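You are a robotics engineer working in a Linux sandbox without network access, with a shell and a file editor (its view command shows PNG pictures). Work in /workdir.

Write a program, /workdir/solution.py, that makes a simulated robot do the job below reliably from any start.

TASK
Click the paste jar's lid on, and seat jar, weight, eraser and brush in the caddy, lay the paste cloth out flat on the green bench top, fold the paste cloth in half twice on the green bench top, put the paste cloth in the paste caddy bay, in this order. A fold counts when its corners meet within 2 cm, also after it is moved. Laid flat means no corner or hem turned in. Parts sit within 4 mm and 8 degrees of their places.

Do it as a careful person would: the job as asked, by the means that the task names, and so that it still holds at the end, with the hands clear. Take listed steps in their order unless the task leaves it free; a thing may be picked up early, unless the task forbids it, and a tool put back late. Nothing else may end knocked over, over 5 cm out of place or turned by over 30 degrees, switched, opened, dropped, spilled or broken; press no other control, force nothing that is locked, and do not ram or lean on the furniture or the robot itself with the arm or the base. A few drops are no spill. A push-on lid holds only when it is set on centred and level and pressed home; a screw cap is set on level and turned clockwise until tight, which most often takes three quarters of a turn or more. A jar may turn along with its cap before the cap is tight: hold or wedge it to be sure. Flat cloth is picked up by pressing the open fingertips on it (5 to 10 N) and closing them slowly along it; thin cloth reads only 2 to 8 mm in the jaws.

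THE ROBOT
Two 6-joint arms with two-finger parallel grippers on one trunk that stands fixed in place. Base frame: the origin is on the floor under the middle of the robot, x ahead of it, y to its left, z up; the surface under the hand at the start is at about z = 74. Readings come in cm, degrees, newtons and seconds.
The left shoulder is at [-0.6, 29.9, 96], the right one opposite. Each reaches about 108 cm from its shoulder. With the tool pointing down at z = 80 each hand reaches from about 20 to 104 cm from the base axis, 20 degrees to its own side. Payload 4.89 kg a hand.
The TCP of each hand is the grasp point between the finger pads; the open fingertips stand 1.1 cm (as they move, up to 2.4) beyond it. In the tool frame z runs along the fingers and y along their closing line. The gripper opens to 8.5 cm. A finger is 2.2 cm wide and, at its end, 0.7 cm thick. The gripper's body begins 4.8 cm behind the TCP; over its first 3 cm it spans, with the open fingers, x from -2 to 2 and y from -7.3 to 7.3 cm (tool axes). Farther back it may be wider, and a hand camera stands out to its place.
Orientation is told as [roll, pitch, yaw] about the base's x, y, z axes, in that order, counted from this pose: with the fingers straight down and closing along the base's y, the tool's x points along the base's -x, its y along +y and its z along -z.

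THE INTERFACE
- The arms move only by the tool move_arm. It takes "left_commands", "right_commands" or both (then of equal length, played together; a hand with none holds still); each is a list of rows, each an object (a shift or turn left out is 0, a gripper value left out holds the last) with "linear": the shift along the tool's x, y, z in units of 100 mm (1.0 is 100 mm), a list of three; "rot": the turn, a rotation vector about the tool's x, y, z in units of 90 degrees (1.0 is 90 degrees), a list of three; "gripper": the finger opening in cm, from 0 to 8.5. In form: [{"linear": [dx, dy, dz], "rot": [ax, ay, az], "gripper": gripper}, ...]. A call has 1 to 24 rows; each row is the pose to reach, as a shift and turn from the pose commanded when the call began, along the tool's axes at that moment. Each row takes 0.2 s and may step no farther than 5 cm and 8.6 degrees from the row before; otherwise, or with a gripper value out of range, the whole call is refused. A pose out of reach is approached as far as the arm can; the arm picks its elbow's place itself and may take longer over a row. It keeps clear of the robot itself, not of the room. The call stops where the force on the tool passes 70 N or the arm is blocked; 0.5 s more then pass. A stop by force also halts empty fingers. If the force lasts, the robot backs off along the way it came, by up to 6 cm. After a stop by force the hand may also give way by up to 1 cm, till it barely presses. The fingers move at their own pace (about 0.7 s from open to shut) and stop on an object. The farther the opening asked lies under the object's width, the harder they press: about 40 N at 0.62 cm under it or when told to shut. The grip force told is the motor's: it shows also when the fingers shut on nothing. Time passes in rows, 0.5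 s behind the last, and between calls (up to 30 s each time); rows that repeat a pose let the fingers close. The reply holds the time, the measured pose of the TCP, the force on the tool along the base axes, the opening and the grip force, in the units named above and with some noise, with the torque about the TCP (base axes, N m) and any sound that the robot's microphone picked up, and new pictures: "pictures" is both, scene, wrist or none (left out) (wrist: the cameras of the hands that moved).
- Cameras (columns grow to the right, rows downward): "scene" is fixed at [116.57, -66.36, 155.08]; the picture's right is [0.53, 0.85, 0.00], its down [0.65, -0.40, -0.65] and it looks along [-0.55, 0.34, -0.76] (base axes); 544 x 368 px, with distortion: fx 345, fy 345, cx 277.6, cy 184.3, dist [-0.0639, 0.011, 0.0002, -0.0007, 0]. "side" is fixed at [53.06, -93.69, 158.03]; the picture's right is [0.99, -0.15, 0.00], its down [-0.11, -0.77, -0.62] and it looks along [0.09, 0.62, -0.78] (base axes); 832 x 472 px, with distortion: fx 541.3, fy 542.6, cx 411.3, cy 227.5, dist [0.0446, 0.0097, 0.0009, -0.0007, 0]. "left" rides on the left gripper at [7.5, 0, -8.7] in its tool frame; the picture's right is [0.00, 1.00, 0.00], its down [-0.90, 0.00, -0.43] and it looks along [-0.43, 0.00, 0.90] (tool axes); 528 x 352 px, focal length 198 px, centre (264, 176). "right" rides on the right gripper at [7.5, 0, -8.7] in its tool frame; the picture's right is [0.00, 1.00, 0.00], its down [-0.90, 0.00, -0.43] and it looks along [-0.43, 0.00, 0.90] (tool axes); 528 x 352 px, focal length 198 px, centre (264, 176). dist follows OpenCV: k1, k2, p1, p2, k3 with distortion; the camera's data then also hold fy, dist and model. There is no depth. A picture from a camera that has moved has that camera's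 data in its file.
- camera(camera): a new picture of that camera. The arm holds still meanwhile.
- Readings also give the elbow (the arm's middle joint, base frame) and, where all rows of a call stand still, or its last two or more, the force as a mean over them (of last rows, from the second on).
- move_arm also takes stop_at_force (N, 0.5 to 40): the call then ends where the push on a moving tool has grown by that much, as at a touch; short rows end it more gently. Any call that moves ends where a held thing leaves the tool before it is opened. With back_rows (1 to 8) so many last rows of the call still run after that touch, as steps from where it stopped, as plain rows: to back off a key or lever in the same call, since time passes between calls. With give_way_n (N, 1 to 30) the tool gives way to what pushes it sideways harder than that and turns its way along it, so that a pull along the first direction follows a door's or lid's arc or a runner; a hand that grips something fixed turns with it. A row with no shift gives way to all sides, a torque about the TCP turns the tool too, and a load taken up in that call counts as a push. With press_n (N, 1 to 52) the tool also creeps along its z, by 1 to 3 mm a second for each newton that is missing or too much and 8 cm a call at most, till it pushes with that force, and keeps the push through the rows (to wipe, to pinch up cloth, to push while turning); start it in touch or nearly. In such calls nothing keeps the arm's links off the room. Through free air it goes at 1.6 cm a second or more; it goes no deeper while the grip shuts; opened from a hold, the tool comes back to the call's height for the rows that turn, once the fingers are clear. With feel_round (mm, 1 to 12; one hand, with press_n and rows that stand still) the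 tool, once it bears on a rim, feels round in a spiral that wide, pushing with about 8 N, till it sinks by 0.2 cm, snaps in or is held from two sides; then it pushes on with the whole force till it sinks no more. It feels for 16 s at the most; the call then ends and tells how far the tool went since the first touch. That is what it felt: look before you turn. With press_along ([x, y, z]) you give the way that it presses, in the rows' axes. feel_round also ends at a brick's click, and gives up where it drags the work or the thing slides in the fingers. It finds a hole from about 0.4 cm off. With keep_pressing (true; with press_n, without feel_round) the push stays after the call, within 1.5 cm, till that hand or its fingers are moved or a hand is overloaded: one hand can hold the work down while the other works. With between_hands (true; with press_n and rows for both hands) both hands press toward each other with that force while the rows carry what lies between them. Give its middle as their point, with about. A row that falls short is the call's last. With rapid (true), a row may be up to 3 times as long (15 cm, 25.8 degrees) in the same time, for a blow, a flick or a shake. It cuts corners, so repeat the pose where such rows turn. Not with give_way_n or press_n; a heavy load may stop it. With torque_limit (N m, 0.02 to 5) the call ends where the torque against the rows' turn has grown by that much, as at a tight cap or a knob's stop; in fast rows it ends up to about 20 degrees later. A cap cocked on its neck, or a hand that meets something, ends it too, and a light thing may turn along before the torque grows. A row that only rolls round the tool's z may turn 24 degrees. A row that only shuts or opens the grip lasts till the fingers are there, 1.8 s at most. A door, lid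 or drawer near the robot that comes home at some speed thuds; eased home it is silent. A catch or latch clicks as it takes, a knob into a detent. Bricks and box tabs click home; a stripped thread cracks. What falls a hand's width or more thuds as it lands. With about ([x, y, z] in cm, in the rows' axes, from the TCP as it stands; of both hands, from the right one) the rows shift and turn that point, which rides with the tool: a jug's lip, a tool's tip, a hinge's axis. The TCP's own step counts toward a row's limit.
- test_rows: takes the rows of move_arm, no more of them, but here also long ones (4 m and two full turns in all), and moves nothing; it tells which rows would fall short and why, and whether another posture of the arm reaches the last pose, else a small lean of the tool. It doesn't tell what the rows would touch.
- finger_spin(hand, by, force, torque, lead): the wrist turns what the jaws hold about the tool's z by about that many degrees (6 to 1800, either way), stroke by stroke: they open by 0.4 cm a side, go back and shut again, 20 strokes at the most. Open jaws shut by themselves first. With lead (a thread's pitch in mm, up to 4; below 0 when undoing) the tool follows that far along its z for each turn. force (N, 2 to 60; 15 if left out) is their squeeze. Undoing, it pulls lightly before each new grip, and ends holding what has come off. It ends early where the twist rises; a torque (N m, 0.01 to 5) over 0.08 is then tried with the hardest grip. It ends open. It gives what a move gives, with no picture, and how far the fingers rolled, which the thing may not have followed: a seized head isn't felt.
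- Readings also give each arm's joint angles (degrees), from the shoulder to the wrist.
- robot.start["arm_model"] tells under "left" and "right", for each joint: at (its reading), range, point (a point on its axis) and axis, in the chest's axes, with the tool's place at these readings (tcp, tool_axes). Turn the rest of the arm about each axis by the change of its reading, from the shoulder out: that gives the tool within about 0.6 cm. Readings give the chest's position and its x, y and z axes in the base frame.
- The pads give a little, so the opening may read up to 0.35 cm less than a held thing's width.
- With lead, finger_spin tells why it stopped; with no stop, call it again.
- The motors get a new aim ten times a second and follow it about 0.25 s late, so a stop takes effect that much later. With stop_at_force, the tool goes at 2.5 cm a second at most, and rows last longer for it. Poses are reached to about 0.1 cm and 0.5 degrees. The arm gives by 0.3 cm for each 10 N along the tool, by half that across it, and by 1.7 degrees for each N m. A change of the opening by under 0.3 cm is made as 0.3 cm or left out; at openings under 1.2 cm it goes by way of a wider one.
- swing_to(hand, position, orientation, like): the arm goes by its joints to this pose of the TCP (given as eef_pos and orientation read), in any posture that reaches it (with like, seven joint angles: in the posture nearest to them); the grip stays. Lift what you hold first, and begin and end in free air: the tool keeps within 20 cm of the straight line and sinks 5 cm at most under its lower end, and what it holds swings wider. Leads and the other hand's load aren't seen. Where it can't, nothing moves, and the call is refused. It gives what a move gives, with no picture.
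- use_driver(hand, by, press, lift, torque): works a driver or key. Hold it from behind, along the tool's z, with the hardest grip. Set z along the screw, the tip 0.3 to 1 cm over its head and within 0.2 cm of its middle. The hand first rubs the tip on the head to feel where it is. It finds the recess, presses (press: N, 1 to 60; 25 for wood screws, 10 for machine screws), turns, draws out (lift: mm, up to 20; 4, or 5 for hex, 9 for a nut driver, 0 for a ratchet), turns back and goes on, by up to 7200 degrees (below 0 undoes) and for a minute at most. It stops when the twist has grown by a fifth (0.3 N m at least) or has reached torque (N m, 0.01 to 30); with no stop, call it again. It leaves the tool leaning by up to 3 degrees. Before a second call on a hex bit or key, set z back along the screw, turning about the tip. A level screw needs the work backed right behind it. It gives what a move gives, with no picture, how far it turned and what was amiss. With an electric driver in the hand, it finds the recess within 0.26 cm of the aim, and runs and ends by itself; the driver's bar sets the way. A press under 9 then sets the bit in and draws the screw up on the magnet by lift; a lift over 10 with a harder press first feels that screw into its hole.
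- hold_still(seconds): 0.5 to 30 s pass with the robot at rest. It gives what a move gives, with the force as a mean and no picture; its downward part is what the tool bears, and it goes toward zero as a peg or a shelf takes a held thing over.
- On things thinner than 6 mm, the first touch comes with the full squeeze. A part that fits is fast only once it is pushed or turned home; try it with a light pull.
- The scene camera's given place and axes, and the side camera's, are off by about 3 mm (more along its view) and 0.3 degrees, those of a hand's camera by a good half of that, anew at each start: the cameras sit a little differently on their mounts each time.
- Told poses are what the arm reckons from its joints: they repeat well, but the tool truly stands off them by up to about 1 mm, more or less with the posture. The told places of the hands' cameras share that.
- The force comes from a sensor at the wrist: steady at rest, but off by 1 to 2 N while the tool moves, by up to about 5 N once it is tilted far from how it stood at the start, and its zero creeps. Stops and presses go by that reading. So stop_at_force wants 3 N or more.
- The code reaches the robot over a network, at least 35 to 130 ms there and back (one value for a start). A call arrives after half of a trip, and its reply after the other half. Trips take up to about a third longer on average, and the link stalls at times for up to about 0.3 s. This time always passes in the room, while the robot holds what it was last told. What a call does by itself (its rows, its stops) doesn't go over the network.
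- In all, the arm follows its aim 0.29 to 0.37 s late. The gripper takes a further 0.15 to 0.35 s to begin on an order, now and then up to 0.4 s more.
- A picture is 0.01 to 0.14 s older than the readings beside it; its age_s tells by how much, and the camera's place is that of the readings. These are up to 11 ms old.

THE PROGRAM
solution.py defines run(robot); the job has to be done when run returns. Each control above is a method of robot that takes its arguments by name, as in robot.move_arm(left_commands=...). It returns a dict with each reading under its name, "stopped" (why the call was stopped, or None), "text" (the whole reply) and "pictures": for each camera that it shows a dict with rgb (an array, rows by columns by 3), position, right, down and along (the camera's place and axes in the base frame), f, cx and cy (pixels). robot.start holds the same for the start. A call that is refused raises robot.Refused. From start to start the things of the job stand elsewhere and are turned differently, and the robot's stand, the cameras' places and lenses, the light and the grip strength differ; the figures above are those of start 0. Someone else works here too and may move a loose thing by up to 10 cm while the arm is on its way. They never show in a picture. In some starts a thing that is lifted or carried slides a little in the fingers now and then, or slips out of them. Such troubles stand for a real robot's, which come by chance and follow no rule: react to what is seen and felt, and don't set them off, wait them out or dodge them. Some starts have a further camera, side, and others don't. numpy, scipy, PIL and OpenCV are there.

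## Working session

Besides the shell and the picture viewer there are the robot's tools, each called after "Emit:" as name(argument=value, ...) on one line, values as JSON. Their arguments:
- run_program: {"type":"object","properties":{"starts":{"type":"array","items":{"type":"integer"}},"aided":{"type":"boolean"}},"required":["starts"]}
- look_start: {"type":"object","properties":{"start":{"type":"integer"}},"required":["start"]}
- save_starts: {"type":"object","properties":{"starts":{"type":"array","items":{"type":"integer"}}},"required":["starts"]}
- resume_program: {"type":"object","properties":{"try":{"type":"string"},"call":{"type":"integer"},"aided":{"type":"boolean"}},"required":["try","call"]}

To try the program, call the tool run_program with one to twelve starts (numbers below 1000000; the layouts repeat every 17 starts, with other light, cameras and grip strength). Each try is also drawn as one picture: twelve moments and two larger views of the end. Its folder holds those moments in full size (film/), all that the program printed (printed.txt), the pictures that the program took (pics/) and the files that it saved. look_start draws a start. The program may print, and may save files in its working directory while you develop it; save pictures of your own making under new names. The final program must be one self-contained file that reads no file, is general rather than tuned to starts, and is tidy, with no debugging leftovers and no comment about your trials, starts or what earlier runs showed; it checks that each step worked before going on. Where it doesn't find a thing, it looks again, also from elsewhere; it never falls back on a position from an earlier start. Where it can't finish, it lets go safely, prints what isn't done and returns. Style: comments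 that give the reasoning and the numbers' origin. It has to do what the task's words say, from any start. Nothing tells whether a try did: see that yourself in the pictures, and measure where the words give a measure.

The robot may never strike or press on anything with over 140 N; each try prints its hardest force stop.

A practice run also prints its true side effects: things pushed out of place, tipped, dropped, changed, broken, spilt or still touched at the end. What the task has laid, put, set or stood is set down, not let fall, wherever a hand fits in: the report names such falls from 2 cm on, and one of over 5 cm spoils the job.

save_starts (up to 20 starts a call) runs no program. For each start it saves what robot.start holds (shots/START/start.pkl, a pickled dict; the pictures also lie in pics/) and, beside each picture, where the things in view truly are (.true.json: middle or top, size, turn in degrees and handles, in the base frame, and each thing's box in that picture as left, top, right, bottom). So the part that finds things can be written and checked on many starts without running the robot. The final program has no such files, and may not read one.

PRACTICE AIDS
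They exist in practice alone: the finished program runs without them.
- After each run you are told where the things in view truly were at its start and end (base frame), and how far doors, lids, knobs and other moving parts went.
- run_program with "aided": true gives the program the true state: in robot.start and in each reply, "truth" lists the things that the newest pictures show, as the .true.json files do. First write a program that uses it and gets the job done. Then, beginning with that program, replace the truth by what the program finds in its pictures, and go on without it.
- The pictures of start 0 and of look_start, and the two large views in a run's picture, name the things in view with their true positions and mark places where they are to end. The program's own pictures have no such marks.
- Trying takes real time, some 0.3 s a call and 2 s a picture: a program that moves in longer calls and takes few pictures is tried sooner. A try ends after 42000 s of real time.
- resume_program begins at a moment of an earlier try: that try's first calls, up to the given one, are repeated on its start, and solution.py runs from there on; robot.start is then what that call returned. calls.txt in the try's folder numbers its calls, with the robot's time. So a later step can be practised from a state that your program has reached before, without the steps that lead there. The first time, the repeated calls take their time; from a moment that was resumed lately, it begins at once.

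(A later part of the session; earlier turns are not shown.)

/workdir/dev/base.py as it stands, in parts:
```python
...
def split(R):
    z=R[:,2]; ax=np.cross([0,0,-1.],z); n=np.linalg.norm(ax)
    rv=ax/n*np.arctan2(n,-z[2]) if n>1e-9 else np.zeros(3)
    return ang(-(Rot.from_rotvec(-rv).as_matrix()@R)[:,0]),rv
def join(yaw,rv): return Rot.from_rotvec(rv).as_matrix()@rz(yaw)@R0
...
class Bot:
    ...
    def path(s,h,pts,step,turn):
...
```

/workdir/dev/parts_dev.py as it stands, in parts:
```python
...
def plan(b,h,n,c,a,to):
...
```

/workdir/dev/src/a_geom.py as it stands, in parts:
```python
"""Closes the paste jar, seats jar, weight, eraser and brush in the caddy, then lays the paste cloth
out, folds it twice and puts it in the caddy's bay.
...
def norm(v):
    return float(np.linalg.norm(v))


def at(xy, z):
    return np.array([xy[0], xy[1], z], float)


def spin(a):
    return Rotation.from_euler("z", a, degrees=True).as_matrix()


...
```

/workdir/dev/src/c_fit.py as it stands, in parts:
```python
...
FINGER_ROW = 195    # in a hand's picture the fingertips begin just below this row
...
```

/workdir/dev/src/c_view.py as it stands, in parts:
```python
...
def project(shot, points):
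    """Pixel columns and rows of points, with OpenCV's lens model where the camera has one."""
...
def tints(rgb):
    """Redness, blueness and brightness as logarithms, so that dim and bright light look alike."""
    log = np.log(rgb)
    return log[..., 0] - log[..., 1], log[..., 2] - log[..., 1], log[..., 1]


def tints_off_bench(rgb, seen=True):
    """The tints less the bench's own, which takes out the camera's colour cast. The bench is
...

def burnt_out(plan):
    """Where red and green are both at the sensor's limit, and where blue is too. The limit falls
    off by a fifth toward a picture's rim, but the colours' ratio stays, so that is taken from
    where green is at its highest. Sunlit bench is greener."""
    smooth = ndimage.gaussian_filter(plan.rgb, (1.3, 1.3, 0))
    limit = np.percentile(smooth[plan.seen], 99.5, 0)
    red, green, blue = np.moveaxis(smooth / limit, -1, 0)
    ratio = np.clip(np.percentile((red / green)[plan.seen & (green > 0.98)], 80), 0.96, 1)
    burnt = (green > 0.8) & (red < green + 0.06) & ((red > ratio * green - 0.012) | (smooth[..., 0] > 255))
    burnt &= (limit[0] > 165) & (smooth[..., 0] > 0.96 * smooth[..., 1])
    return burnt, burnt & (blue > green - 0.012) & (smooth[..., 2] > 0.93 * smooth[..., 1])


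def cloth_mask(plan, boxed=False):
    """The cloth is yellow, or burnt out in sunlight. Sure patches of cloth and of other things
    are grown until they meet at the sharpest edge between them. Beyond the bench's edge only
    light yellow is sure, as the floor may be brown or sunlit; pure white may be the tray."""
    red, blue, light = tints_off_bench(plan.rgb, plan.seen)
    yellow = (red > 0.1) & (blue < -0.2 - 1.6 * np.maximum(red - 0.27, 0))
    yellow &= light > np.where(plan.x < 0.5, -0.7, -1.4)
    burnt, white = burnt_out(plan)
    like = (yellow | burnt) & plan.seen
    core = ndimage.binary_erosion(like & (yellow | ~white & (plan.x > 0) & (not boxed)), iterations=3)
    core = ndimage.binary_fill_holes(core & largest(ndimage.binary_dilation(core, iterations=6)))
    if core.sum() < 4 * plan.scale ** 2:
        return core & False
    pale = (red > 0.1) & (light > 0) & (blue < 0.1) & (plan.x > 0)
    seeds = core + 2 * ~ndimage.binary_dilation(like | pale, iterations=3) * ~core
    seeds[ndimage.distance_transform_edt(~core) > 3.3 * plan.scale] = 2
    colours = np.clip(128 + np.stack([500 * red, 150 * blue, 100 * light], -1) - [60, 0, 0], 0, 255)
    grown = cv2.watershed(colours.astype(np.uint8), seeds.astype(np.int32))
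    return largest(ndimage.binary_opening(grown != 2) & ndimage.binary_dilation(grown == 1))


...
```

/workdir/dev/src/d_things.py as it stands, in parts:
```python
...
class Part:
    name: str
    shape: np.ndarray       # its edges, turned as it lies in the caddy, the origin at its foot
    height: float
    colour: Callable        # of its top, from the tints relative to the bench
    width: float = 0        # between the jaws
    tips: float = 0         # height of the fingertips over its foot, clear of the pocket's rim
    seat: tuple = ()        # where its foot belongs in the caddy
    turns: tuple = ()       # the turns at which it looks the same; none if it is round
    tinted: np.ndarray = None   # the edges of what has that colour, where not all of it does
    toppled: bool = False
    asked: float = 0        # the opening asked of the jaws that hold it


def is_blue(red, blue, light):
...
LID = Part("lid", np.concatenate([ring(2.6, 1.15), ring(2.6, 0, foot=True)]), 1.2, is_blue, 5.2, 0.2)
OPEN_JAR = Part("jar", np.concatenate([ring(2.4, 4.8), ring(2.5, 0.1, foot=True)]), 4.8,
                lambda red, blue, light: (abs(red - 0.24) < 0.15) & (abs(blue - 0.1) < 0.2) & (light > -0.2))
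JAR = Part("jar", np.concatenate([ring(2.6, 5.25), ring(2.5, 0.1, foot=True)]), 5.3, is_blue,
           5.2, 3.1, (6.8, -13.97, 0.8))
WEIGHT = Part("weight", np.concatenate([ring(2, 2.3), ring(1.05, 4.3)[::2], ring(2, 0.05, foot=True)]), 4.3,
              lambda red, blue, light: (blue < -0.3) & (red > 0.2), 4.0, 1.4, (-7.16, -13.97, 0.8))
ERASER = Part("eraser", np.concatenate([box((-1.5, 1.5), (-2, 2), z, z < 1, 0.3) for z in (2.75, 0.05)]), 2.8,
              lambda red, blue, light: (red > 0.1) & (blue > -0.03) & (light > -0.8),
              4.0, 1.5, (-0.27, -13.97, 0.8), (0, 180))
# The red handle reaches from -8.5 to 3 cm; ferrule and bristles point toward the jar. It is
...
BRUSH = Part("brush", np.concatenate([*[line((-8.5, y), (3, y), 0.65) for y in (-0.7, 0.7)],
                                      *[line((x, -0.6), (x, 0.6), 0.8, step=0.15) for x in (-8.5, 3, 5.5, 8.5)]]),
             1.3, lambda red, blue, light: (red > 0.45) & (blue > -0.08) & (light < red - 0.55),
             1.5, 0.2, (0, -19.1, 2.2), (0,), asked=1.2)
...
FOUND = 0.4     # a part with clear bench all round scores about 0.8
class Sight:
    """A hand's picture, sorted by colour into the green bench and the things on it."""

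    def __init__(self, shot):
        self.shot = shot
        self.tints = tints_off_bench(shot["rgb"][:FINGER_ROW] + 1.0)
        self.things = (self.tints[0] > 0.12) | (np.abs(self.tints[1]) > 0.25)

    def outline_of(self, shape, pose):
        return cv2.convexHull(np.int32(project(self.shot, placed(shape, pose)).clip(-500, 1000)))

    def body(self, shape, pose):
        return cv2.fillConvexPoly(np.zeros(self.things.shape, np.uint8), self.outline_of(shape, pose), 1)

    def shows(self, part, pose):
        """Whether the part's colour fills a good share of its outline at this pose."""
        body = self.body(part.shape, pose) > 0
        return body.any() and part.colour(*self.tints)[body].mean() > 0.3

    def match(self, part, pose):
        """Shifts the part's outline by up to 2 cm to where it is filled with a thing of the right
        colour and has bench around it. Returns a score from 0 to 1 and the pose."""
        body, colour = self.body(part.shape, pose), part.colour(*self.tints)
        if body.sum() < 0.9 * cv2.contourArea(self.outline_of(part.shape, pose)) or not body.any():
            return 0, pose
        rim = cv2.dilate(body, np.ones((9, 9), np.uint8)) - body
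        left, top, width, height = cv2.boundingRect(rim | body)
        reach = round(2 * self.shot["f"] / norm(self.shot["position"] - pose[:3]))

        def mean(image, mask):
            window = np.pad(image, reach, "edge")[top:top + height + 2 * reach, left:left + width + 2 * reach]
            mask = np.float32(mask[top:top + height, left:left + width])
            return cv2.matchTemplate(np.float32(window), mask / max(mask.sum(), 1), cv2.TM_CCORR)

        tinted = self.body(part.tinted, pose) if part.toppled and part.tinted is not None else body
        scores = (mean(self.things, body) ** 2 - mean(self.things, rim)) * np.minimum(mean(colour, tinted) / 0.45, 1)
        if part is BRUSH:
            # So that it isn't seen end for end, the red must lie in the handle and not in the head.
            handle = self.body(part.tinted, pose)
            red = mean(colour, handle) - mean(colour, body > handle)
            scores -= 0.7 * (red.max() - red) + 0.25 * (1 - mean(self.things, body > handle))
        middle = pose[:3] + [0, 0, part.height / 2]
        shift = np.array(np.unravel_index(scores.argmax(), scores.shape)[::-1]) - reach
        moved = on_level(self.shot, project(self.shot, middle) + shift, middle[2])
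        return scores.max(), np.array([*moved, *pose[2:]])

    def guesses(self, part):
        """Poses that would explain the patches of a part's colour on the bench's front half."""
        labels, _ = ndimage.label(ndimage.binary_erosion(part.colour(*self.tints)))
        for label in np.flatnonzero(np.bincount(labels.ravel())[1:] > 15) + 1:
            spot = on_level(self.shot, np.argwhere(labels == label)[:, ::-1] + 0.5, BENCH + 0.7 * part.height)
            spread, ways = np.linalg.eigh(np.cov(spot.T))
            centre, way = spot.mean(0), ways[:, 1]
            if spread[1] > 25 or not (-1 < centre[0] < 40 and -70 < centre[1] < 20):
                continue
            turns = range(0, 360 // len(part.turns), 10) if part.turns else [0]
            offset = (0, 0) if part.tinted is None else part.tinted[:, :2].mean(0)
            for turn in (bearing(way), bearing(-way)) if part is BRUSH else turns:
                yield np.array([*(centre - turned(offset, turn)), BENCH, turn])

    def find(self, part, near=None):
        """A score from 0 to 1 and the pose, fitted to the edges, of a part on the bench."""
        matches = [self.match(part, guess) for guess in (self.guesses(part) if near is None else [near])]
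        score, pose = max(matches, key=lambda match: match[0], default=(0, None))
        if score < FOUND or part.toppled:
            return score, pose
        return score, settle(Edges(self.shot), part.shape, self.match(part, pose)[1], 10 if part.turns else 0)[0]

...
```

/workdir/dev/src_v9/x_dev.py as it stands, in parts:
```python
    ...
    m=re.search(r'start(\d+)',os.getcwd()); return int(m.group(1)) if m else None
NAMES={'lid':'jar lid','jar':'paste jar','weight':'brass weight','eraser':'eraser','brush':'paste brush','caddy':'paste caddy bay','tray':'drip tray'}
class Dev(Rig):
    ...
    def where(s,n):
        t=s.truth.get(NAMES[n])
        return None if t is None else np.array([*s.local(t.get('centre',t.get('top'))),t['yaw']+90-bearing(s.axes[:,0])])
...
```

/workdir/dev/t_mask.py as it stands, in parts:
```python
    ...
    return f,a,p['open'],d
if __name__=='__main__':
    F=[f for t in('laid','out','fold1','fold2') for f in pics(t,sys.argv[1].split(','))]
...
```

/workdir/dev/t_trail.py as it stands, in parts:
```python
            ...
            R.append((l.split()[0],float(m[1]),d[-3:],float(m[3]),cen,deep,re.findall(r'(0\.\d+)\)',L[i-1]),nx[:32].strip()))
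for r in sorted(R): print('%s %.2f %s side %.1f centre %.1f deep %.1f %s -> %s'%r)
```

```bash
cd /workdir
cat > dev/judge.py <<'E'
"""paste 'truly, at the end' numbers: start; bay x y turn; jar; weight; eraser; brush; lid; 4 corners"""
import sys,numpy as np
for l in sys.stdin:
    v=np.array(l.replace(',',' ').replace('[',' ').replace(']',' ').split(),float)
    if not len(v): continue
    s,b,P,C=int(v[0]),v[1:4],v[4:16].reshape(4,3),v[16:].reshape(4,3)
    a=np.radians(b[2]+90); R=np.array([[np.cos(a),-np.sin(a)],[np.sin(a),np.cos(a)]])
    seats=np.array([(6.8,-13.97),(-7.16,-13.97),(-.27,-13.97),(0,-19.1)])@R.T+b[:2]
    print(s,'off',np.linalg.norm(P[:,:2]-seats,axis=1).round(2),'dz',(P[:,2]-[77.2,76.9,76.2,76.8]).round(1),'corners %.1f'%max(np.linalg.norm(p-q) for p in C for q in C))
E
python3 dev/judge.py <<'E'
469 90.0 50.1 -90 96.8 36.1 77.2 82.9 36.2 76.9 89.7 36.1 76.2 90.1 31.0 76.8 [[84.1, 55.1, 75.3], [84.6, 55.9, 76.2], [84.3, 55.8, 75.4], [83.8, 55.5, 75.5]]
470 94.9 45.1 -91 101.5 31.0 77.2 86.8 30.8 77.0 94.5 31.2 76.2 94.7 26.1 76.8 [[88.8, 50.4, 74.9], [89.6, 51.0, 75.3], [89.8, 51.1, 75.2], [88.6, 51.0, 75.1]]
471 88.5 -38.8 -135 83.5 -53.5 77.2 73.6 -43.6 76.9 78.4 -48.5 76.2 75.0 -52.3 76.8 [[87.8, -30.6, 75.1], [88.0, -30.3, 74.9], [88.3, -31.1, 75.4], [89.0, -30.9, 75.3]]
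472 95.5 -31.7 -135 90.5 -46.4 77.2 80.7 -36.5 76.9 85.5 -41.4 76.2 82.2 -45.2 76.8 [[95.3, -23.6, 75.2], [95.3, -23.6, 75.0], [95.0, -23.9, 74.9], [95.6, -23.6, 75.4]]
473 88.5 -38.8 -135 83.5 -53.5 77.2 73.5 -43.5 76.9 78.4 -48.4 76.2 75.0 -52.3 76.8 [[88.2, -30.3, 74.9], [89.0, -31.1, 75.6], [89.5, -30.9, 75.2], [88.1, -30.4, 75.1]]
474 90.0 40.1 -90 96.8 26.1 77.2 82.8 26.1 76.9 89.7 26.1 76.2 90.0 21.0 76.8 [[84.0, 46.2, 75.0], [83.8, 46.1, 74.9], [84.6, 46.3, 75.3], [85.0, 46.5, 75.3]]
475 95.5 -31.7 -135 90.5 -46.4 77.2 80.7 -36.5 76.9 85.4 -41.4 76.2 82.2 -45.3 76.8 [[95.8, -23.4, 75.1], [95.9, -23.4, 74.9], [95.6, -23.9, 75.4], [96.2, -23.8, 75.2]]
476 88.5 -38.8 -135 83.5 -53.5 77.2 73.6 -43.6 76.9 78.3 -48.5 76.2 75.0 -52.3 76.8 [[88.1, -30.8, 75.1], [88.4, -30.3, 74.9], [88.0, -30.8, 75.6], [88.6, -30.7, 75.2]]
477 90.0 40.1 -90 96.7 26.2 77.2 82.9 26.2 76.9 89.8 26.2 76.2 90.1 21.0 76.8 [[84.3, 45.7, 74.9], [84.7, 46.0, 75.4], [84.7, 46.4, 75.2], [84.1, 45.9, 75.1]]
478 90.0 40.1 -90 96.9 26.2 77.2 83.0 26.2 76.9 89.7 26.3 76.2 90.2 21.1 76.8 [[84.3, 45.5, 75.5], [84.9, 46.0, 75.2], [83.4, 46.2, 75.0], [83.2, 46.0, 74.9]]
479 90.0 40.1 -90 96.8 26.2 77.2 83.0 26.2 76.9 89.7 26.1 76.2 90.0 21.0 76.8 [[84.3, 45.6, 75.1], [84.6, 45.5, 75.0], [84.3, 45.3, 74.9], [84.4, 45.7, 75.3]]
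E
ls runs/038_start468/pics | head -40; ls runs/038_start468/pics | wc -l; head -5 runs/038_start470/calls.txt | cut -c1-250
```

```text
469 off [0.03 0.09 0.04 0.1 ] dz [0. 0. 0. 0.] corners 1.3
470 off [0.05 0.83 0.13 0.16] dz [0.  0.1 0.  0. ] corners 1.3
471 off [0.07 0.04 0.03 0.01] dz [0. 0. 0. 0.] corners 1.3
472 off [0.07 0.14 0.07 0.21] dz [0. 0. 0. 0.] corners 0.8
473 off [0.07 0.13 0.09 0.01] dz [0. 0. 0. 0.] corners 1.5
474 off [0.03 0.05 0.04 0.  ] dz [0. 0. 0. 0.] corners 1.3
475 off [0.07 0.14 0.03 0.23] dz [0. 0. 0. 0.] corners 0.8
476 off [0.07 0.04 0.13 0.01] dz [0. 0. 0. 0.] corners 0.9
477 off [0.12 0.09 0.1  0.1 ] dz [0. 0. 0. 0.] corners 0.9
478 off [0.12 0.17 0.17 0.22] dz [0. 0. 0. 0.] corners 1.7
479 off [0.07 0.17 0.04 0.  ] dz [0. 0. 0. 0.] corners 0.6
000_left.json
000_left.png
000_right.json
000_right.png
000_scene.json
000_scene.png
000_side.json
000_side.png
001_scene.json
001_scene.png
002_scene.json
002_scene.png
003_scene.json
003_scene.png
004_scene.json
004_scene.png
008_right.json
008_right.png
009_right.json
009_right.png
011_right.json
011_right.png
012_right.json
012_right.png
015_right.json
015_right.png
016_right.json
016_right.png
020_right.json
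020_right.png
021_right.json
021_right.png
023_right.json
023_right.png
024_right.json
024_right.png
027_right.json
027_right.png
028_right.json
028_right.png
180
1 0.1 s camera
2 1.4 s camera
3 3.8 s move_arm
4 7.2 s move_arm
5 7.3 s camera
```

View /workdir/runs/038_start470/film.png

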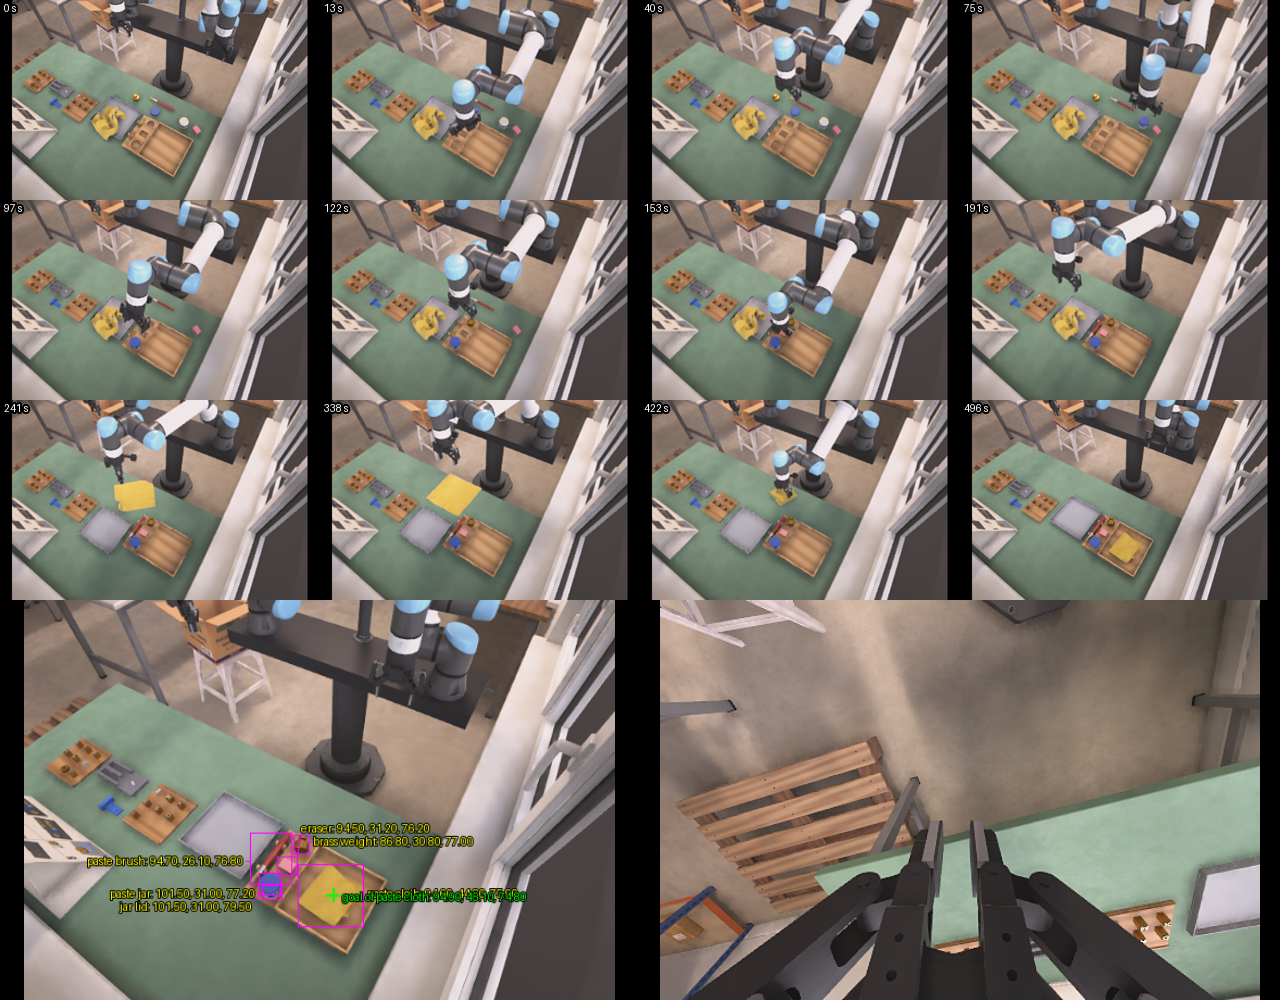

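```bash
cd /workdir && awk '$2>100 && $2<180' runs/038_start470/calls.txt | tr '\n' ';' | sed 's/ s move_arm/m/g; s/ s camera/C/g'; echo; ls runs/038_start470/pics | grep png | tr '\n' ' '; cat runs/038_start470/pics/$(ls runs/038_start470/pics | grep json | sed -n 20p)
```

```text
68 101.1m;69 101.1C;70 102.5m;71 102.5C;72 104.1m;73 104.1C;74 106.1m;75 108.1m;76 109.8m;77 110.8m;78 113.1m;79 114.6m;80 114.6C;81 116.2m;82 117.3m;83 119.0m;84 120.0m;85 121.7m;86 121.7C;87 123.8m;88 126.7m;89 127.7m;90 129.6m;91 129.7C;92 132.7m;93 132.8C;94 136.8m;95 136.8C;96 139.2m;97 139.2C;98 141.2m;99 142.7m;100 144.3m;101 145.3m;102 146.8m;103 149.2m;104 149.3C;105 151.3m;106 153.3m;107 155.0m;108 156.0m;109 157.3m;110 157.3C;111 159.2m;112 159.3C;113 159.4C;114 162.3m;115 162.4C;116 165.0m;117 165.1C;118 168.9m;119 168.9C;120 171.0m;121 172.3m;122 174.6m;123 175.6m;124 177.3m;
000_left.png 000_right.png 000_scene.png 000_side.png 001_scene.png 002_scene.png 006_left.png 008_left.png 011_left.png 014_left.png 016_left.png 019_left.png 020_left.png 022_left.png 025_left.png 027_left.png 029_left.png 032_left.png 034_left.png 042_left.png 057_left.png 059_left.png 062_left.png 064_left.png 073_left.png 081_left.png 083_left.png 085_left.png 088_left.png 090_left.png 099_left.png 106_left.png 112_left.png 114_left.png 117_left.png 119_left.png 127_left.png 134_left.png 136_left.png 137_left.png 140_left.png 142_left.png 144_left.png 154_left.png 160_left.png 163_left.png 165_left.png 176_left.png 178_left.png 193_left.png 202_left.png 211_left.png 231_left.png 240_left.png 248_left.png 262_left.png 263_right.png 272_left.png 281_left.png 294_left.png 303_left.png 311_left.png 325_left.png 327_left.png 337_left.png 339_left.png {"position": [75.0, 46.36, 95.46], "right": [-0.0599, 0.9982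, -0.0009], "down": [0.8984, 0.0542, 0.4358], "along": [0.435, 0.0254, -0.9001], "f": 197.7, "cx": 264.0, "cy": 176.0, "age_s": 0.046}
```

```bash
cd /workdir && python3 - <<'E'
import cv2,glob,numpy as np
fs=sorted(glob.glob('runs/038_start468/pics/*_right.png'))
print([f[-13:-10] for f in fs][:30])
sel=[fs[i] for i in (2,6,10,12,14,16)]
ims=[cv2.imread(f) for f in sel]
for im,f in zip(ims,sel): cv2.putText(im,f[-13:-10],(5,340),0,0.8,(0,0,255),2)
cv2.imwrite('dev/m1.png',np.vstack([np.hstack(ims[k:k+2]) for k in (0,2,4)]))
E
```

```text
['000', '008', '009', '011', '012', '015', '016', '020', '021', '023', '024', '027', '028', '030', '031', '034', '035', '037', '038', '042', '043', '045', '046', '051', '052', '054', '056', '058', '059', '062']
```

View /workdir/dev/m1.png

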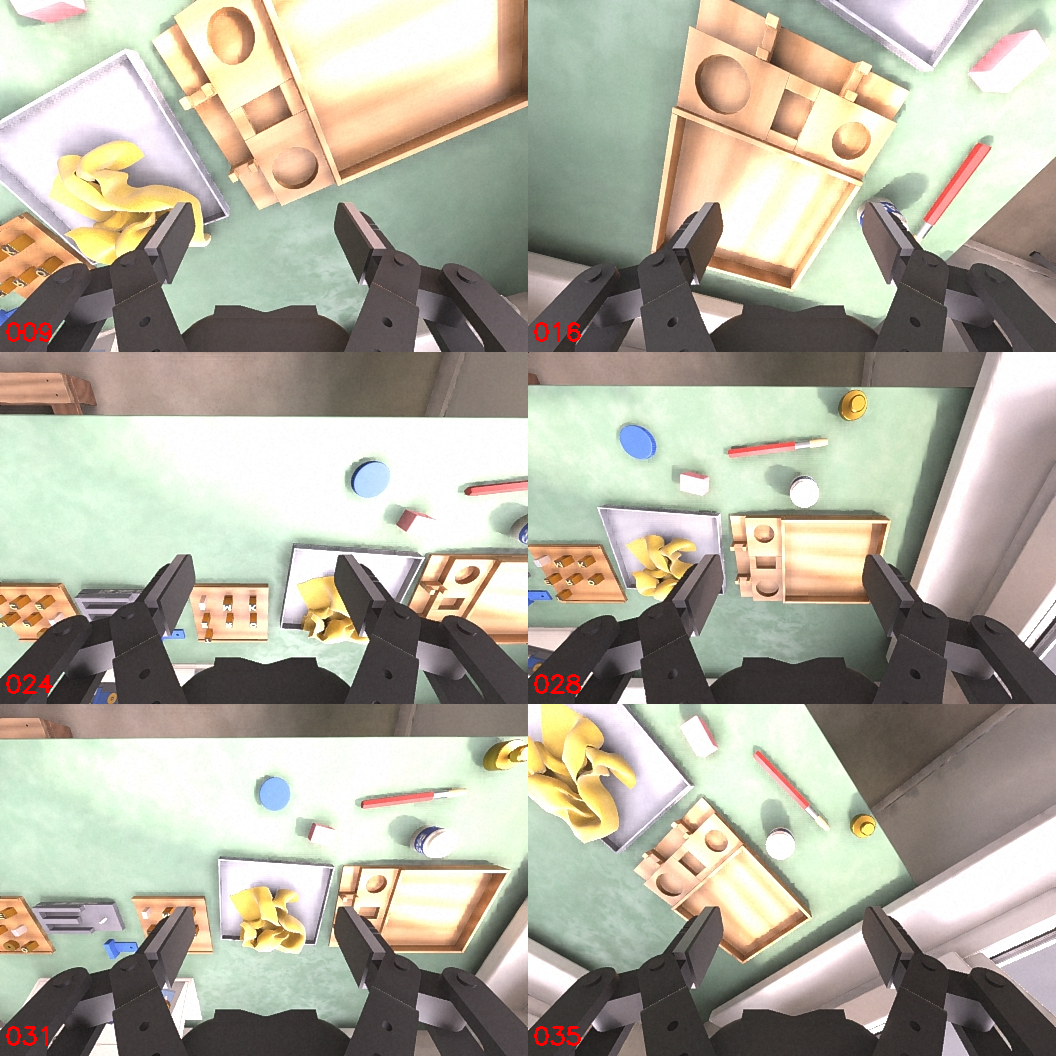

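```bash
cd /workdir && cat > dev/fin.py <<'E'
"""load the final build's names and pictures of unaided runs"""
import json,glob,cv2,numpy as np
_src=''.join(open('/workdir/dev/src/%s.py'%f).read() for f in 'a_geom b_rig c_view c_fit d_things d_parts e_cloth'.split())
exec('\n'.join(l for l in _src.split('\n') if not l.endswith('#D')))
def frame_of(bay,turn):
    A=spin(turn+90); return at(bay,0)-32*A[:,0],A
def load(f,fr):
    s=json.load(open(f[:-3]+'json')); o,A=fr
    s['rgb']=cv2.imread(f)[...,::-1].copy(); s['position']=(np.array(s['position'])-o)@A
    for k in('right','down','along'): s[k]=np.array(s[k])@A
    return s
def loc(p,fr): return (at(p,0)-fr[0])@fr[1]
E
python3 - <<'E'
import sys; sys.path.insert(0,'dev'); from fin import *
np.set_printoptions(legacy='1.25',suppress=True)
fr=frame_of((92,-35.3),-135)
T={'jar':(OPEN_JAR,(76.3,-28.4),0),'lid':(LID,(50.8,-42.9),0),'weight':(WEIGHT,(72.1,-13.9),0),'eraser':(ERASER,(61.6,-41.5),0),'brush':(BRUSH,(68,-26.6),0)}
for n in (27,28,30,31,34,35,37,38,42,43,45,46):
    s=load('runs/038_start468/pics/%03d_right.png'%n,fr); S=Sight(s); out=[]
    for k,(P,xy,_) in T.items():
        sc,po=S.find(P); out.append('%s %.2f %s'%(k,sc,'-' if po is None else round(norm(po[:2]-loc(xy,fr)[:2]),1)))
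    u,v=project(s,loc(T['jar'][1],fr)+[0,0,78.8]).astype(int)
    print(n,'burnt %.2f'%np.mean(s['rgb'].min(-1)>215),' | '.join(out),s['rgb'][v,u] if v<195 else '',[round(t[v,u],2) for t in S.tints] if v<195 else '',np.median(s['rgb'][:195].reshape(-1,3),0))
E
python3 - <<'E'
import cv2,numpy as np
ims=[cv2.imread('/workdir/runs/038_start470/pics/%s_left.png'%n) for n in ('088','090','099','106','127','134','136','339')]
ims=[cv2.resize(im[20:220,114:414],None,fx=1.7,fy=1.7,interpolation=cv2.INTER_CUBIC) for im in ims]
cv2.imwrite('/workdir/dev/m1.png',np.vstack([np.hstack(ims[k:k+2]) for k in (0,2,4,6)]))
E
```

```text
27 burnt 0.26 jar 0.02 18.9 | lid 0.90 0.4 | weight 0.77 0.2 | eraser 0.27 15.4 | brush 0.33 0.5 [255 255 255] [0.1, 0.13, 0.04] [219. 233. 208.]
28 burnt 0.17 jar 0.08 7.1 | lid 0.92 0.4 | weight 0.79 0.2 | eraser 0.18 17.1 | brush 0.50 0.2 [255 255 255] [0.1, 0.13, 0.08] [204. 216. 193.]
30 burnt 0.41 jar 0.18 11.9 | lid 0.29 0.7 | weight 0.35 1.1 | eraser 0.25 16.2 | brush 0.43 0.4 [254 255 254] [0.11, 0.11, 0.02] [237. 253. 231.]
31 burnt 0.32 jar 0.13 12.3 | lid 0.80 0.4 | weight 0.39 1.1 | eraser 0.38 18.0 | brush 0.43 0.4 [255 254 255] [0.12, 0.12, 0.06] [225. 246. 219.]
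34 burnt 0.15 jar 0.17 18.6 | lid 0.00 - | weight 0.63 0.4 | eraser 0.35 24.5 | brush 0.48 0.4 [255 254 255] [0.1, 0.13, 0.09] [191. 194. 166.]
35 burnt 0.20 jar 0.02 2.2 | lid 0.00 - | weight 0.65 0.3 | eraser 0.24 24.5 | brush 0.38 0.6 [255 255 255] [0.1, 0.12, 0.09] [201. 205. 176.]
37 burnt 0.20 jar 0.18 48.2 | lid 0.79 0.6 | weight 0.12 73.6 | eraser 0.39 48.2 | brush 0.08 5.6   [197. 201. 171.]
38 burnt 0.17 jar 0.15 49.0 | lid 0.83 0.5 | weight 0.11 73.6 | eraser 0.40 48.7 | brush 0.08 6.0   [186. 190. 162.]
42 burnt 0.22 jar 0.02 26.6 | lid 0.00 1.9 | weight 0.78 0.1 | eraser 0.16 17.2 | brush 0.24 5.1 [255 255 255] [0.1, 0.14, 0.04] [214. 204. 178.]
43 burnt 0.25 jar 0.03 26.5 | lid 0.00 2.0 | weight 0.75 0.1 | eraser 0.15 16.9 | brush 0.20 5.1 [254 255 255] [0.1, 0.13, 0.06] [223. 212. 185.]
45 burnt 0.19 jar 0.13 12.1 | lid 0.89 0.2 | weight 0.19 47.1 | eraser 0.09 0.4 | brush 0.00 4.7 [36 32 32] [0.36, -0.12, -0.24] [212. 196. 174.]
46 burnt 0.28 jar 0.22 24.6 | lid 0.71 0.2 | weight 0.08 44.3 | eraser 0.23 16.0 | brush 0.00 4.8 [42 38 37] [0.24, -0.12, 0.06] [241. 223. 199.]
```

View /workdir/dev/m1.png

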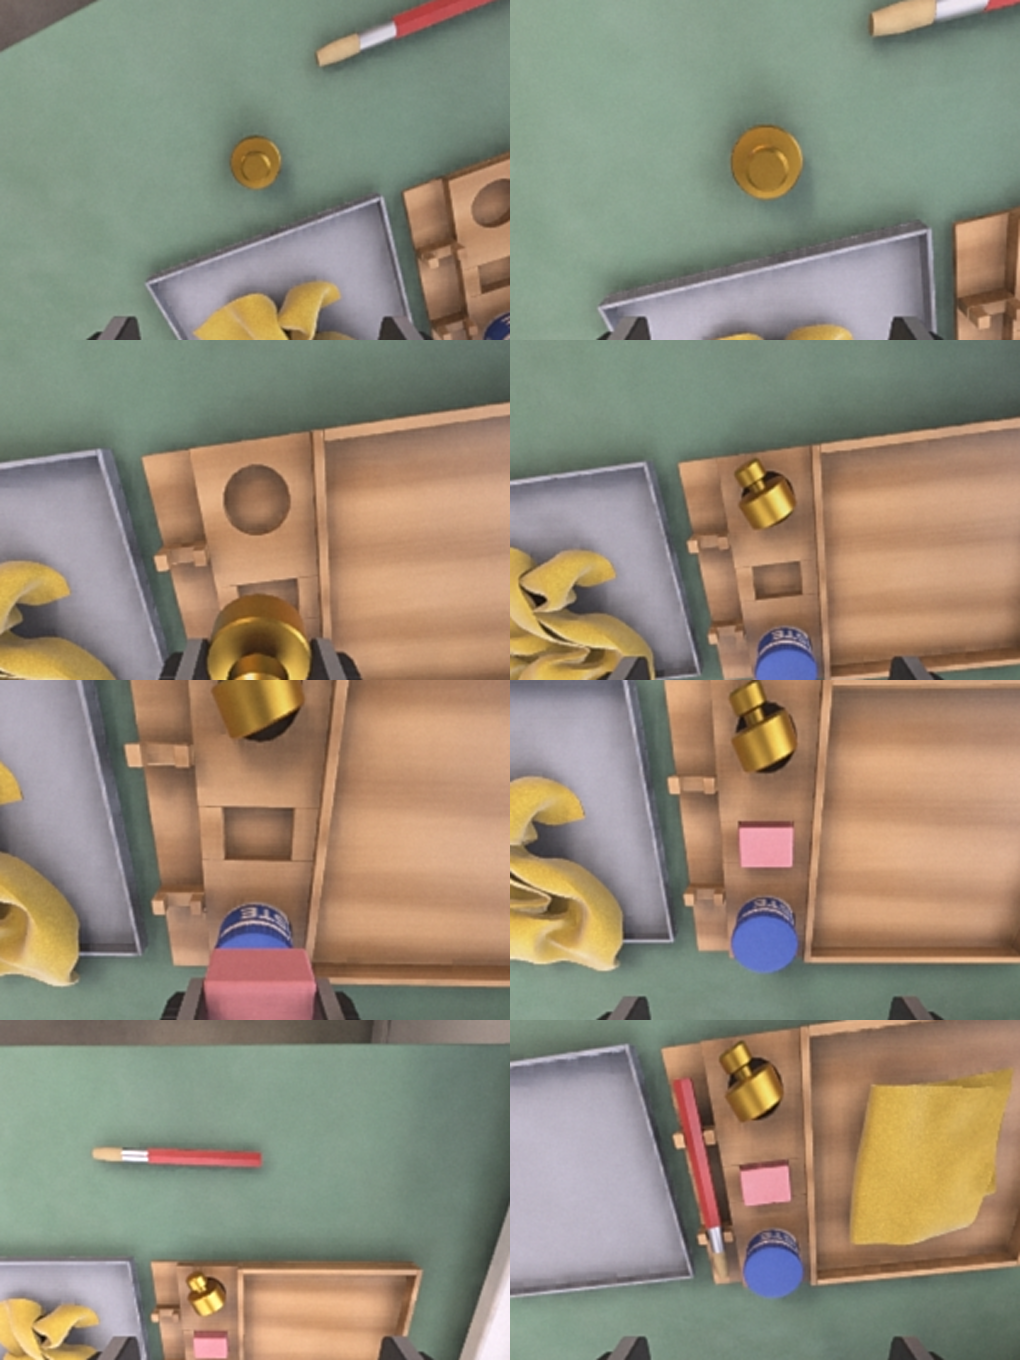

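```bash
cd /workdir && cat > dev/t_bright.py <<'E'
"""finders on saved pictures, made brighter by a gain (linear light)"""
import sys,pickle,glob; sys.path.insert(0,'/workdir/dev'); from fin import *
from multiprocessing import Pool
NM={'lid':'jar lid','jar':'paste jar','weight':'brass weight','eraser':'eraser','brush':'paste brush'}
def job(a):
    f,gain=a; q=pickle.load(open(f,'rb')); n=f.split('_')[-1][:-4]; T=q['truth']; o,b=q['frame']; A=spin(b)
    w=(np.array(T[NM[n]]['centre'])-o)@A
    if T[NM[n]].get('tilt',0)>5 or w[2]>77: return None
    lid=(np.array(T['jar lid']['centre'])-o)@A
    P={'lid':LID,'weight':WEIGHT,'eraser':ERASER,'brush':BRUSH}.get(n) or (JAR if lid[2]>78 and norm(lid[:2]-w[:2])<1 else OPEN_JAR)
    q['rgb']=np.uint8(np.clip(q['rgb']*gain,0,255))
    yaw=T[NM[n]]['yaw']+90-b
    S=Sight(q); sc,po=S.find(P)
    return ('open' if P is OPEN_JAR else n),f.split('/')[-1][5:9],gain,sc,(99 if po is None else norm(po[:2]-w[:2])),f
if __name__=='__main__':
    fs=[f for r in sys.argv[1].split(',') for t in('over','close') for f in sorted(glob.glob('/workdir/runs/%s_start*/p*_%s_*.pkl'%(r,t)))]
    with Pool(12) as p: R=[r for r in p.map(job,[(f,g) for g in (1,1.3,1.55,1.8) for f in fs],8) if r]
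    for n in ('open','lid','jar','weight','eraser','brush'):
        print('%-7s'%n,' | '.join('g%.2f n%d miss %2d wrong %2d e90 %.2f'%(g,len(X),sum(r[3]<FOUND for r in X),sum(r[3]>=FOUND and r[4]>0.45 for r in X),np.percentile([r[4] for r in X if r[3]>=FOUND]or[0],90)) for g in (1,1.3,1.55,1.8) for X in [[r for r in R if r[0]==n and r[2]==g]]))
    pickle.dump(R,open('/tmp/bright.pkl','wb'))
E
nproc; time OMP_NUM_THREADS=1 python3 dev/t_bright.py 034,036
```

```text
2
open    g1.00 n49 miss  0 wrong  0 e90 0.29 | g1.30 n49 miss 10 wrong  0 e90 0.28 | g1.55 n49 miss 15 wrong  0 e90 0.26 | g1.80 n49 miss 22 wrong  0 e90 0.27
lid     g1.00 n50 miss  0 wrong  0 e90 0.15 | g1.30 n50 miss  3 wrong  0 e90 0.17 | g1.55 n50 miss 13 wrong  0 e90 0.24 | g1.80 n50 miss 33 wrong  0 e90 0.22
jar     g1.00 n48 miss  0 wrong  0 e90 0.20 | g1.30 n48 miss  2 wrong  0 e90 0.21 | g1.55 n48 miss  8 wrong  0 e90 0.22 | g1.80 n48 miss 21 wrong  0 e90 0.25
weight  g1.00 n60 miss  0 wrong  0 e90 0.15 | g1.30 n60 miss  0 wrong  0 e90 0.16 | g1.55 n60 miss  1 wrong  0 e90 0.17 | g1.80 n60 miss  7 wrong  0 e90 0.20
eraser  g1.00 n62 miss  0 wrong  0 e90 0.16 | g1.30 n62 miss 15 wrong  0 e90 0.19 | g1.55 n62 miss 25 wrong  1 e90 0.28 | g1.80 n62 miss 42 wrong  4 e90 8.40
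brush   g1.00 n62 miss  8 wrong  0 e90 0.21 | g1.30 n62 miss 10 wrong  0 e90 0.20 | g1.55 n62 miss 26 wrong  3 e90 0.26 | g1.80 n62 miss 41 wrong  1 e90 0.24
real	1m47.475s
user	3m14.331s
sys	0m13.380s
```

```bash
cd /workdir && python3 - <<'E'
import sys; sys.path.insert(0,'dev'); from ed import *
sub('c_view',[
("def burnt_out(plan):","def burnt_out(rgb, seen=True):"),
("""    smooth = ndimage.gaussian_filter(plan.rgb, (1.3, 1.3, 0))
    limit = np.percentile(smooth[plan.seen], 99.5, 0)
""","""    smooth, seen = ndimage.gaussian_filter(rgb, (1.3, 1.3, 0)), np.broadcast_to(seen, rgb.shape[:2])
    limit = np.percentile(smooth[seen], 99.5, 0)
"""),
("(red / green)[plan.seen & (green > 0.98)]","(red / green)[seen & (green > 0.98)]"),
("burnt, white = burnt_out(plan)","burnt, white = burnt_out(plan.rgb, plan.seen)"),
])
sub('d_things',[
("""    asked: float = 0        # the opening asked of the jaws that hold it
""","""    asked: float = 0        # the opening asked of the jaws that hold it
    pale: bool = False      # whether its top burns out to white before the bench does
"""),
("(abs(blue - 0.1) < 0.2) & (light > -0.2))","(abs(blue - 0.1) < 0.2) & (light > -0.2),\n                pale=True)"),
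("4.0, 1.5, (-0.27, -13.97, 0.8), (0, 180))","4.0, 1.5, (-0.27, -13.97, 0.8), (0, 180), pale=True)"),
("""    \"\"\"A hand's picture, sorted by colour into the green bench and the things on it.\"\"\"

    def __init__(self, shot):
        self.shot = shot
        self.tints = tints_off_bench(shot["rgb"][:FINGER_ROW] + 1.0)
        self.things = (self.tints[0] > 0.12) | (np.abs(self.tints[1]) > 0.25)
""","""    \"\"\"A hand's picture, sorted by colour into the green bench, the things on it, and the white
    of what is burnt out, which may be either.\"\"\"

    def __init__(self, shot):
        self.shot, rgb = shot, shot["rgb"][:FINGER_ROW] + 1.0
        self.tints, self.white = tints_off_bench(rgb), burnt_out(rgb)[1]
        self.things = ((self.tints[0] > 0.12) | (np.abs(self.tints[1]) > 0.25)) & ~self.white

    def colour(self, part):
        return np.where(self.white, part.pale, part.colour(*self.tints))
"""),
("return body.any() and part.colour(*self.tints)[body].mean() > 0.3","return body.any() and self.colour(part)[body].mean() > 0.3"),
("body, colour = self.body(part.shape, pose), part.colour(*self.tints)","body, colour = self.body(part.shape, pose), self.colour(part)"),
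("""        scores = (mean(self.things, body) ** 2 - mean(self.things, rim)) * np.minimum(mean(colour, tinted) / 0.45, 1)
""","""        filled, crowded = self.things | self.white, self.things | colour
        scores = (mean(filled, body) ** 2 - mean(crowded, rim)) * np.minimum(mean(colour, tinted) / 0.45, 1)
"""),
("0.25 * (1 - mean(self.things, body > handle))","0.25 * (1 - mean(filled, body > handle))"),
("ndimage.binary_erosion(part.colour(*self.tints)))","ndimage.binary_erosion(self.colour(part)))"),
])
E
sed -i 's/Pool(12)/Pool(2)/' dev/t_bright.py; OMP_NUM_THREADS=1 python3 dev/t_bright.py 034,036
cat > dev/t_468.py <<'E'
import sys; sys.path.insert(0,'dev'); from fin import *
np.set_printoptions(legacy='1.25',suppress=True)
fr=frame_of((92,-35.3),-135)
T={'jar':(OPEN_JAR,(76.3,-28.4),0),'lid':(LID,(50.8,-42.9),0),'weight':(WEIGHT,(72.1,-13.9),0),'eraser':(ERASER,(61.6,-41.5),0),'brush':(BRUSH,(68,-26.6),0)}
for n in (27,28,30,31,34,35,37,38,42,43,45,46):
    s=load('runs/038_start468/pics/%03d_right.png'%n,fr); S=Sight(s); out=[]
    for k,(P,xy,_) in T.items():
        sc,po=S.find(P); out.append('%s %.2f %s'%(k,sc,'-' if po is None else round(norm(po[:2]-loc(xy,fr)[:2]),1)))
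    print(n,'burnt %.2f'%np.mean(s['rgb'].min(-1)>215),' | '.join(out))
E
python3 dev/t_468.py
```

```text
open    g1.00 n49 miss  0 wrong  0 e90 0.29 | g1.30 n49 miss  8 wrong  0 e90 0.28 | g1.55 n49 miss  8 wrong  0 e90 0.28 | g1.80 n49 miss 14 wrong  0 e90 0.27
lid     g1.00 n50 miss  0 wrong  0 e90 0.15 | g1.30 n50 miss  3 wrong  0 e90 0.17 | g1.55 n50 miss 13 wrong  0 e90 0.24 | g1.80 n50 miss 32 wrong  1 e90 0.23
jar     g1.00 n48 miss  0 wrong  0 e90 0.20 | g1.30 n48 miss  2 wrong  0 e90 0.21 | g1.55 n48 miss  8 wrong  0 e90 0.22 | g1.80 n48 miss 21 wrong  0 e90 0.25
weight  g1.00 n60 miss  0 wrong  0 e90 0.15 | g1.30 n60 miss  0 wrong  0 e90 0.16 | g1.55 n60 miss  0 wrong  0 e90 0.17 | g1.80 n60 miss  2 wrong  0 e90 0.21
eraser  g1.00 n62 miss  0 wrong  0 e90 0.16 | g1.30 n62 miss  8 wrong  0 e90 0.19 | g1.55 n62 miss 16 wrong  0 e90 0.28 | g1.80 n62 miss 31 wrong  7 e90 11.82
brush   g1.00 n62 miss  8 wrong  0 e90 0.21 | g1.30 n62 miss  7 wrong  1 e90 0.28 | g1.55 n62 miss 14 wrong 10 e90 5.38 | g1.80 n62 miss 34 wrong  6 e90 5.56
27 burnt 0.26 jar 0.54 0.4 | lid 0.90 0.4 | weight 0.77 0.2 | eraser 0.72 19.1 | brush 0.38 0.5
28 burnt 0.17 jar 0.56 0.4 | lid 0.92 0.4 | weight 0.79 0.2 | eraser 0.67 19.1 | brush 0.55 0.2
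30 burnt 0.41 jar 0.00 16.0 | lid 0.29 0.7 | weight 0.50 45.0 | eraser 0.04 10.8 | brush 0.69 5.3
31 burnt 0.32 jar 0.00 15.9 | lid 0.80 0.4 | weight 0.60 44.8 | eraser 0.43 19.5 | brush 0.54 5.2
34 burnt 0.15 jar 0.61 0.5 | lid 0.00 - | weight 0.63 0.4 | eraser 0.75 0.4 | brush 0.53 0.4
35 burnt 0.20 jar 0.59 0.5 | lid 0.00 - | weight 0.65 0.3 | eraser 0.73 0.5 | brush 0.44 0.5
37 burnt 0.20 jar 0.18 48.2 | lid 0.79 0.6 | weight 0.26 42.3 | eraser 0.39 48.2 | brush 0.08 5.6
38 burnt 0.17 jar 0.22 21.2 | lid 0.83 0.5 | weight 0.14 46.6 | eraser 0.68 0.4 | brush 0.08 6.0
42 burnt 0.22 jar 0.62 0.3 | lid 0.00 1.9 | weight 0.78 0.1 | eraser 0.79 1.0 | brush 0.26 0.2
43 burnt 0.25 jar 0.61 0.2 | lid 0.00 2.0 | weight 0.75 0.1 | eraser 0.79 0.5 | brush 0.33 5.1
45 burnt 0.19 jar 0.27 20.0 | lid 0.89 0.2 | weight 0.19 47.1 | eraser 0.79 0.2 | brush 0.00 4.7
46 burnt 0.28 jar 0.18 24.7 | lid 0.71 0.2 | weight 0.19 43.4 | eraser 0.03 13.8 | brush 0.00 4.8
```

```bash
cd /workdir && python3 - <<'E'
import json,glob,cv2,numpy as np,collections
D=collections.defaultdict(list)
for f in sorted(glob.glob('runs/038_start468/pics/*_right.png')):
    s=json.load(open(f[:-3]+'json')); im=cv2.imread(f)[...,::-1]
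    key=(tuple(np.round(s['position'],0)),round(s['right'][0],1))
    D[key].append('%s:%d/%d/%d'%(f[-13:-10],im.mean(),np.median(im[:195,:,1]),im[320:345,230:300].mean()))
for k,v in D.items(): print(np.array(k[0]),' '.join(v))
E
sed -n 14,45p runs/038_start468/calls.txt | tr '\n' ';' | sed 's/ s move_arm/m/g; s/ s camera/C/g'
```

```text
[ 33. -45. 114.] 000:161/171/53
[ 81. -42.  97.] 008:176/236/76 009:173/230/75
[ 79. -45.  97.] 011:150/191/49 012:168/220/58
[ 80. -48.  97.] 015:166/200/67 016:166/200/67
[ 60. -25. 104.] 020:167/238/54 021:157/221/49
[ 35. -49. 104.] 023:171/242/53 024:174/248/54
[ 68. -23. 111.] 027:166/233/54 028:156/216/49 100:166/233/54 101:164/230/53 148:164/229/53 149:179/252/61
[ 48. -43. 111.] 030:181/253/57 031:175/246/53 054:174/246/53 056:172/242/52 104:170/239/51 105:175/247/53 151:173/243/52 152:174/245/53
[ 66. -28. 112.] 034:149/194/47 035:156/205/51 155:154/203/50 156:151/198/48
[ 47. -47. 111.] 037:155/201/50 038:148/190/46 111:155/200/50 112:159/207/52
[ 72. -22. 111.] 042:160/204/80 043:165/212/84 066:154/195/76 067:152/193/75 091:158/202/80 092:166/215/85 115:170/222/88 116:160/204/81 139:152/192/75 140:162/207/81
[ 53. -41. 111.] 045:158/196/77 046:175/223/88
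[ 68. -23. 112.] 051:166/231/54 052:159/220/51 076:168/235/55 077:171/241/57 124:172/244/57 125:169/237/55
[ 66. -27. 111.] 058:160/212/53 059:165/221/55 083:163/216/54 084:155/203/50 107:162/215/53 108:158/209/52
[ 47. -47. 112.] 062:158/205/51 063:154/198/49 086:156/202/50 087:160/209/52 134:148/190/46 135:160/208/52 158:147/188/46 159:158/205/51
[ 52. -41. 111.] 070:166/208/82 071:170/213/84 166:169/212/84 167:174/220/87
[ 48. -43. 112.] 079:173/243/52 080:168/235/51 128:167/234/50 129:176/250/54
[ 53. -41. 112.] 094:165/206/81 095:166/207/82
[ 53. -42. 111.] 119:172/218/86 120:170/214/85
[ 67. -27. 111.] 131:156/206/51 132:159/210/52
[ 53. -42. 112.] 142:153/189/74 143:159/197/77
[ 72. -22. 112.] 163:156/198/77 164:170/221/87
14 12.9C;15 19.5m;16 21.0m;17 21.1C;18 21.2C;19 23.8m;20 23.9C;21 23.9C;22 27.1m;23 27.2C;24 27.3C;25 29.5m;26 29.6C;27 29.7C;28 32.3m;29 32.3C;30 32.4C;31 34.7m;32 34.8C;33 34.9C;34 38.1m;35 39.2m;36 39.3C;37 39.4C;38 41.6m;39 41.7C;40 41.8C;41 43.0m;42 44.1m;43 46.7m;44 46.8C;45 46.9C;
```

```bash
cd /workdir && python3 - <<'E'
import sys,pickle,glob; sys.path.insert(0,'dev'); from fin import *
R=[]
for d in sorted(glob.glob('runs/02[28]_start*')+glob.glob('runs/03[1-6]_start*')):
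    v=[]
    for f in sorted(glob.glob(d+'/p*_over_*.pkl'))[:5]:
        im=pickle.load(open(f,'rb'))['rgb'][95:175,200:328].reshape(-1,3); v.append(np.median(im,0))
    if v: v=np.array(v); R.append((int(v[:,1].mean()),int(v[:,1].max()),d[-3:],v.mean(0).astype(int).tolist()))
R=sorted(set((a,b,c,tuple(d)) for a,b,c,d in R))
print(len(R),[r[0] for r in R]); print(R[-10:])
E
```

```text
86 [102, 109, 114, 114, 121, 122, 123, 125, 127, 128, 129, 130, 130, 133, 136, 136, 138, 138, 138, 139, 139, 140, 141, 142, 144, 144, 145, 146, 146, 146, 146, 147, 148, 149, 150, 152, 152, 153, 153, 153, 154, 155, 155, 155, 156, 156, 157, 158, 158, 160, 160, 161, 161, 161, 162, 163, 166, 166, 167, 167, 167, 168, 168, 170, 172, 173, 173, 174, 174, 175, 175, 175, 176, 177, 177, 178, 180, 182, 182, 184, 190, 197, 199, 204, 227, 230]
[(180, 209, '460', (160, 180, 166)), (182, 185, '449', (152, 182, 169)), (182, 215, '205', (163, 182, 162)), (184, 201, '409', (171, 184, 161)), (190, 214, '410', (169, 190, 163)), (197, 217, '215', (178, 197, 175)), (199, 228, '429', (169, 199, 181)), (204, 233, '454', (184, 204, 183)), (227, 240, '444', (190, 227, 206)), (230, 233, '444', (197, 230, 204))]
```

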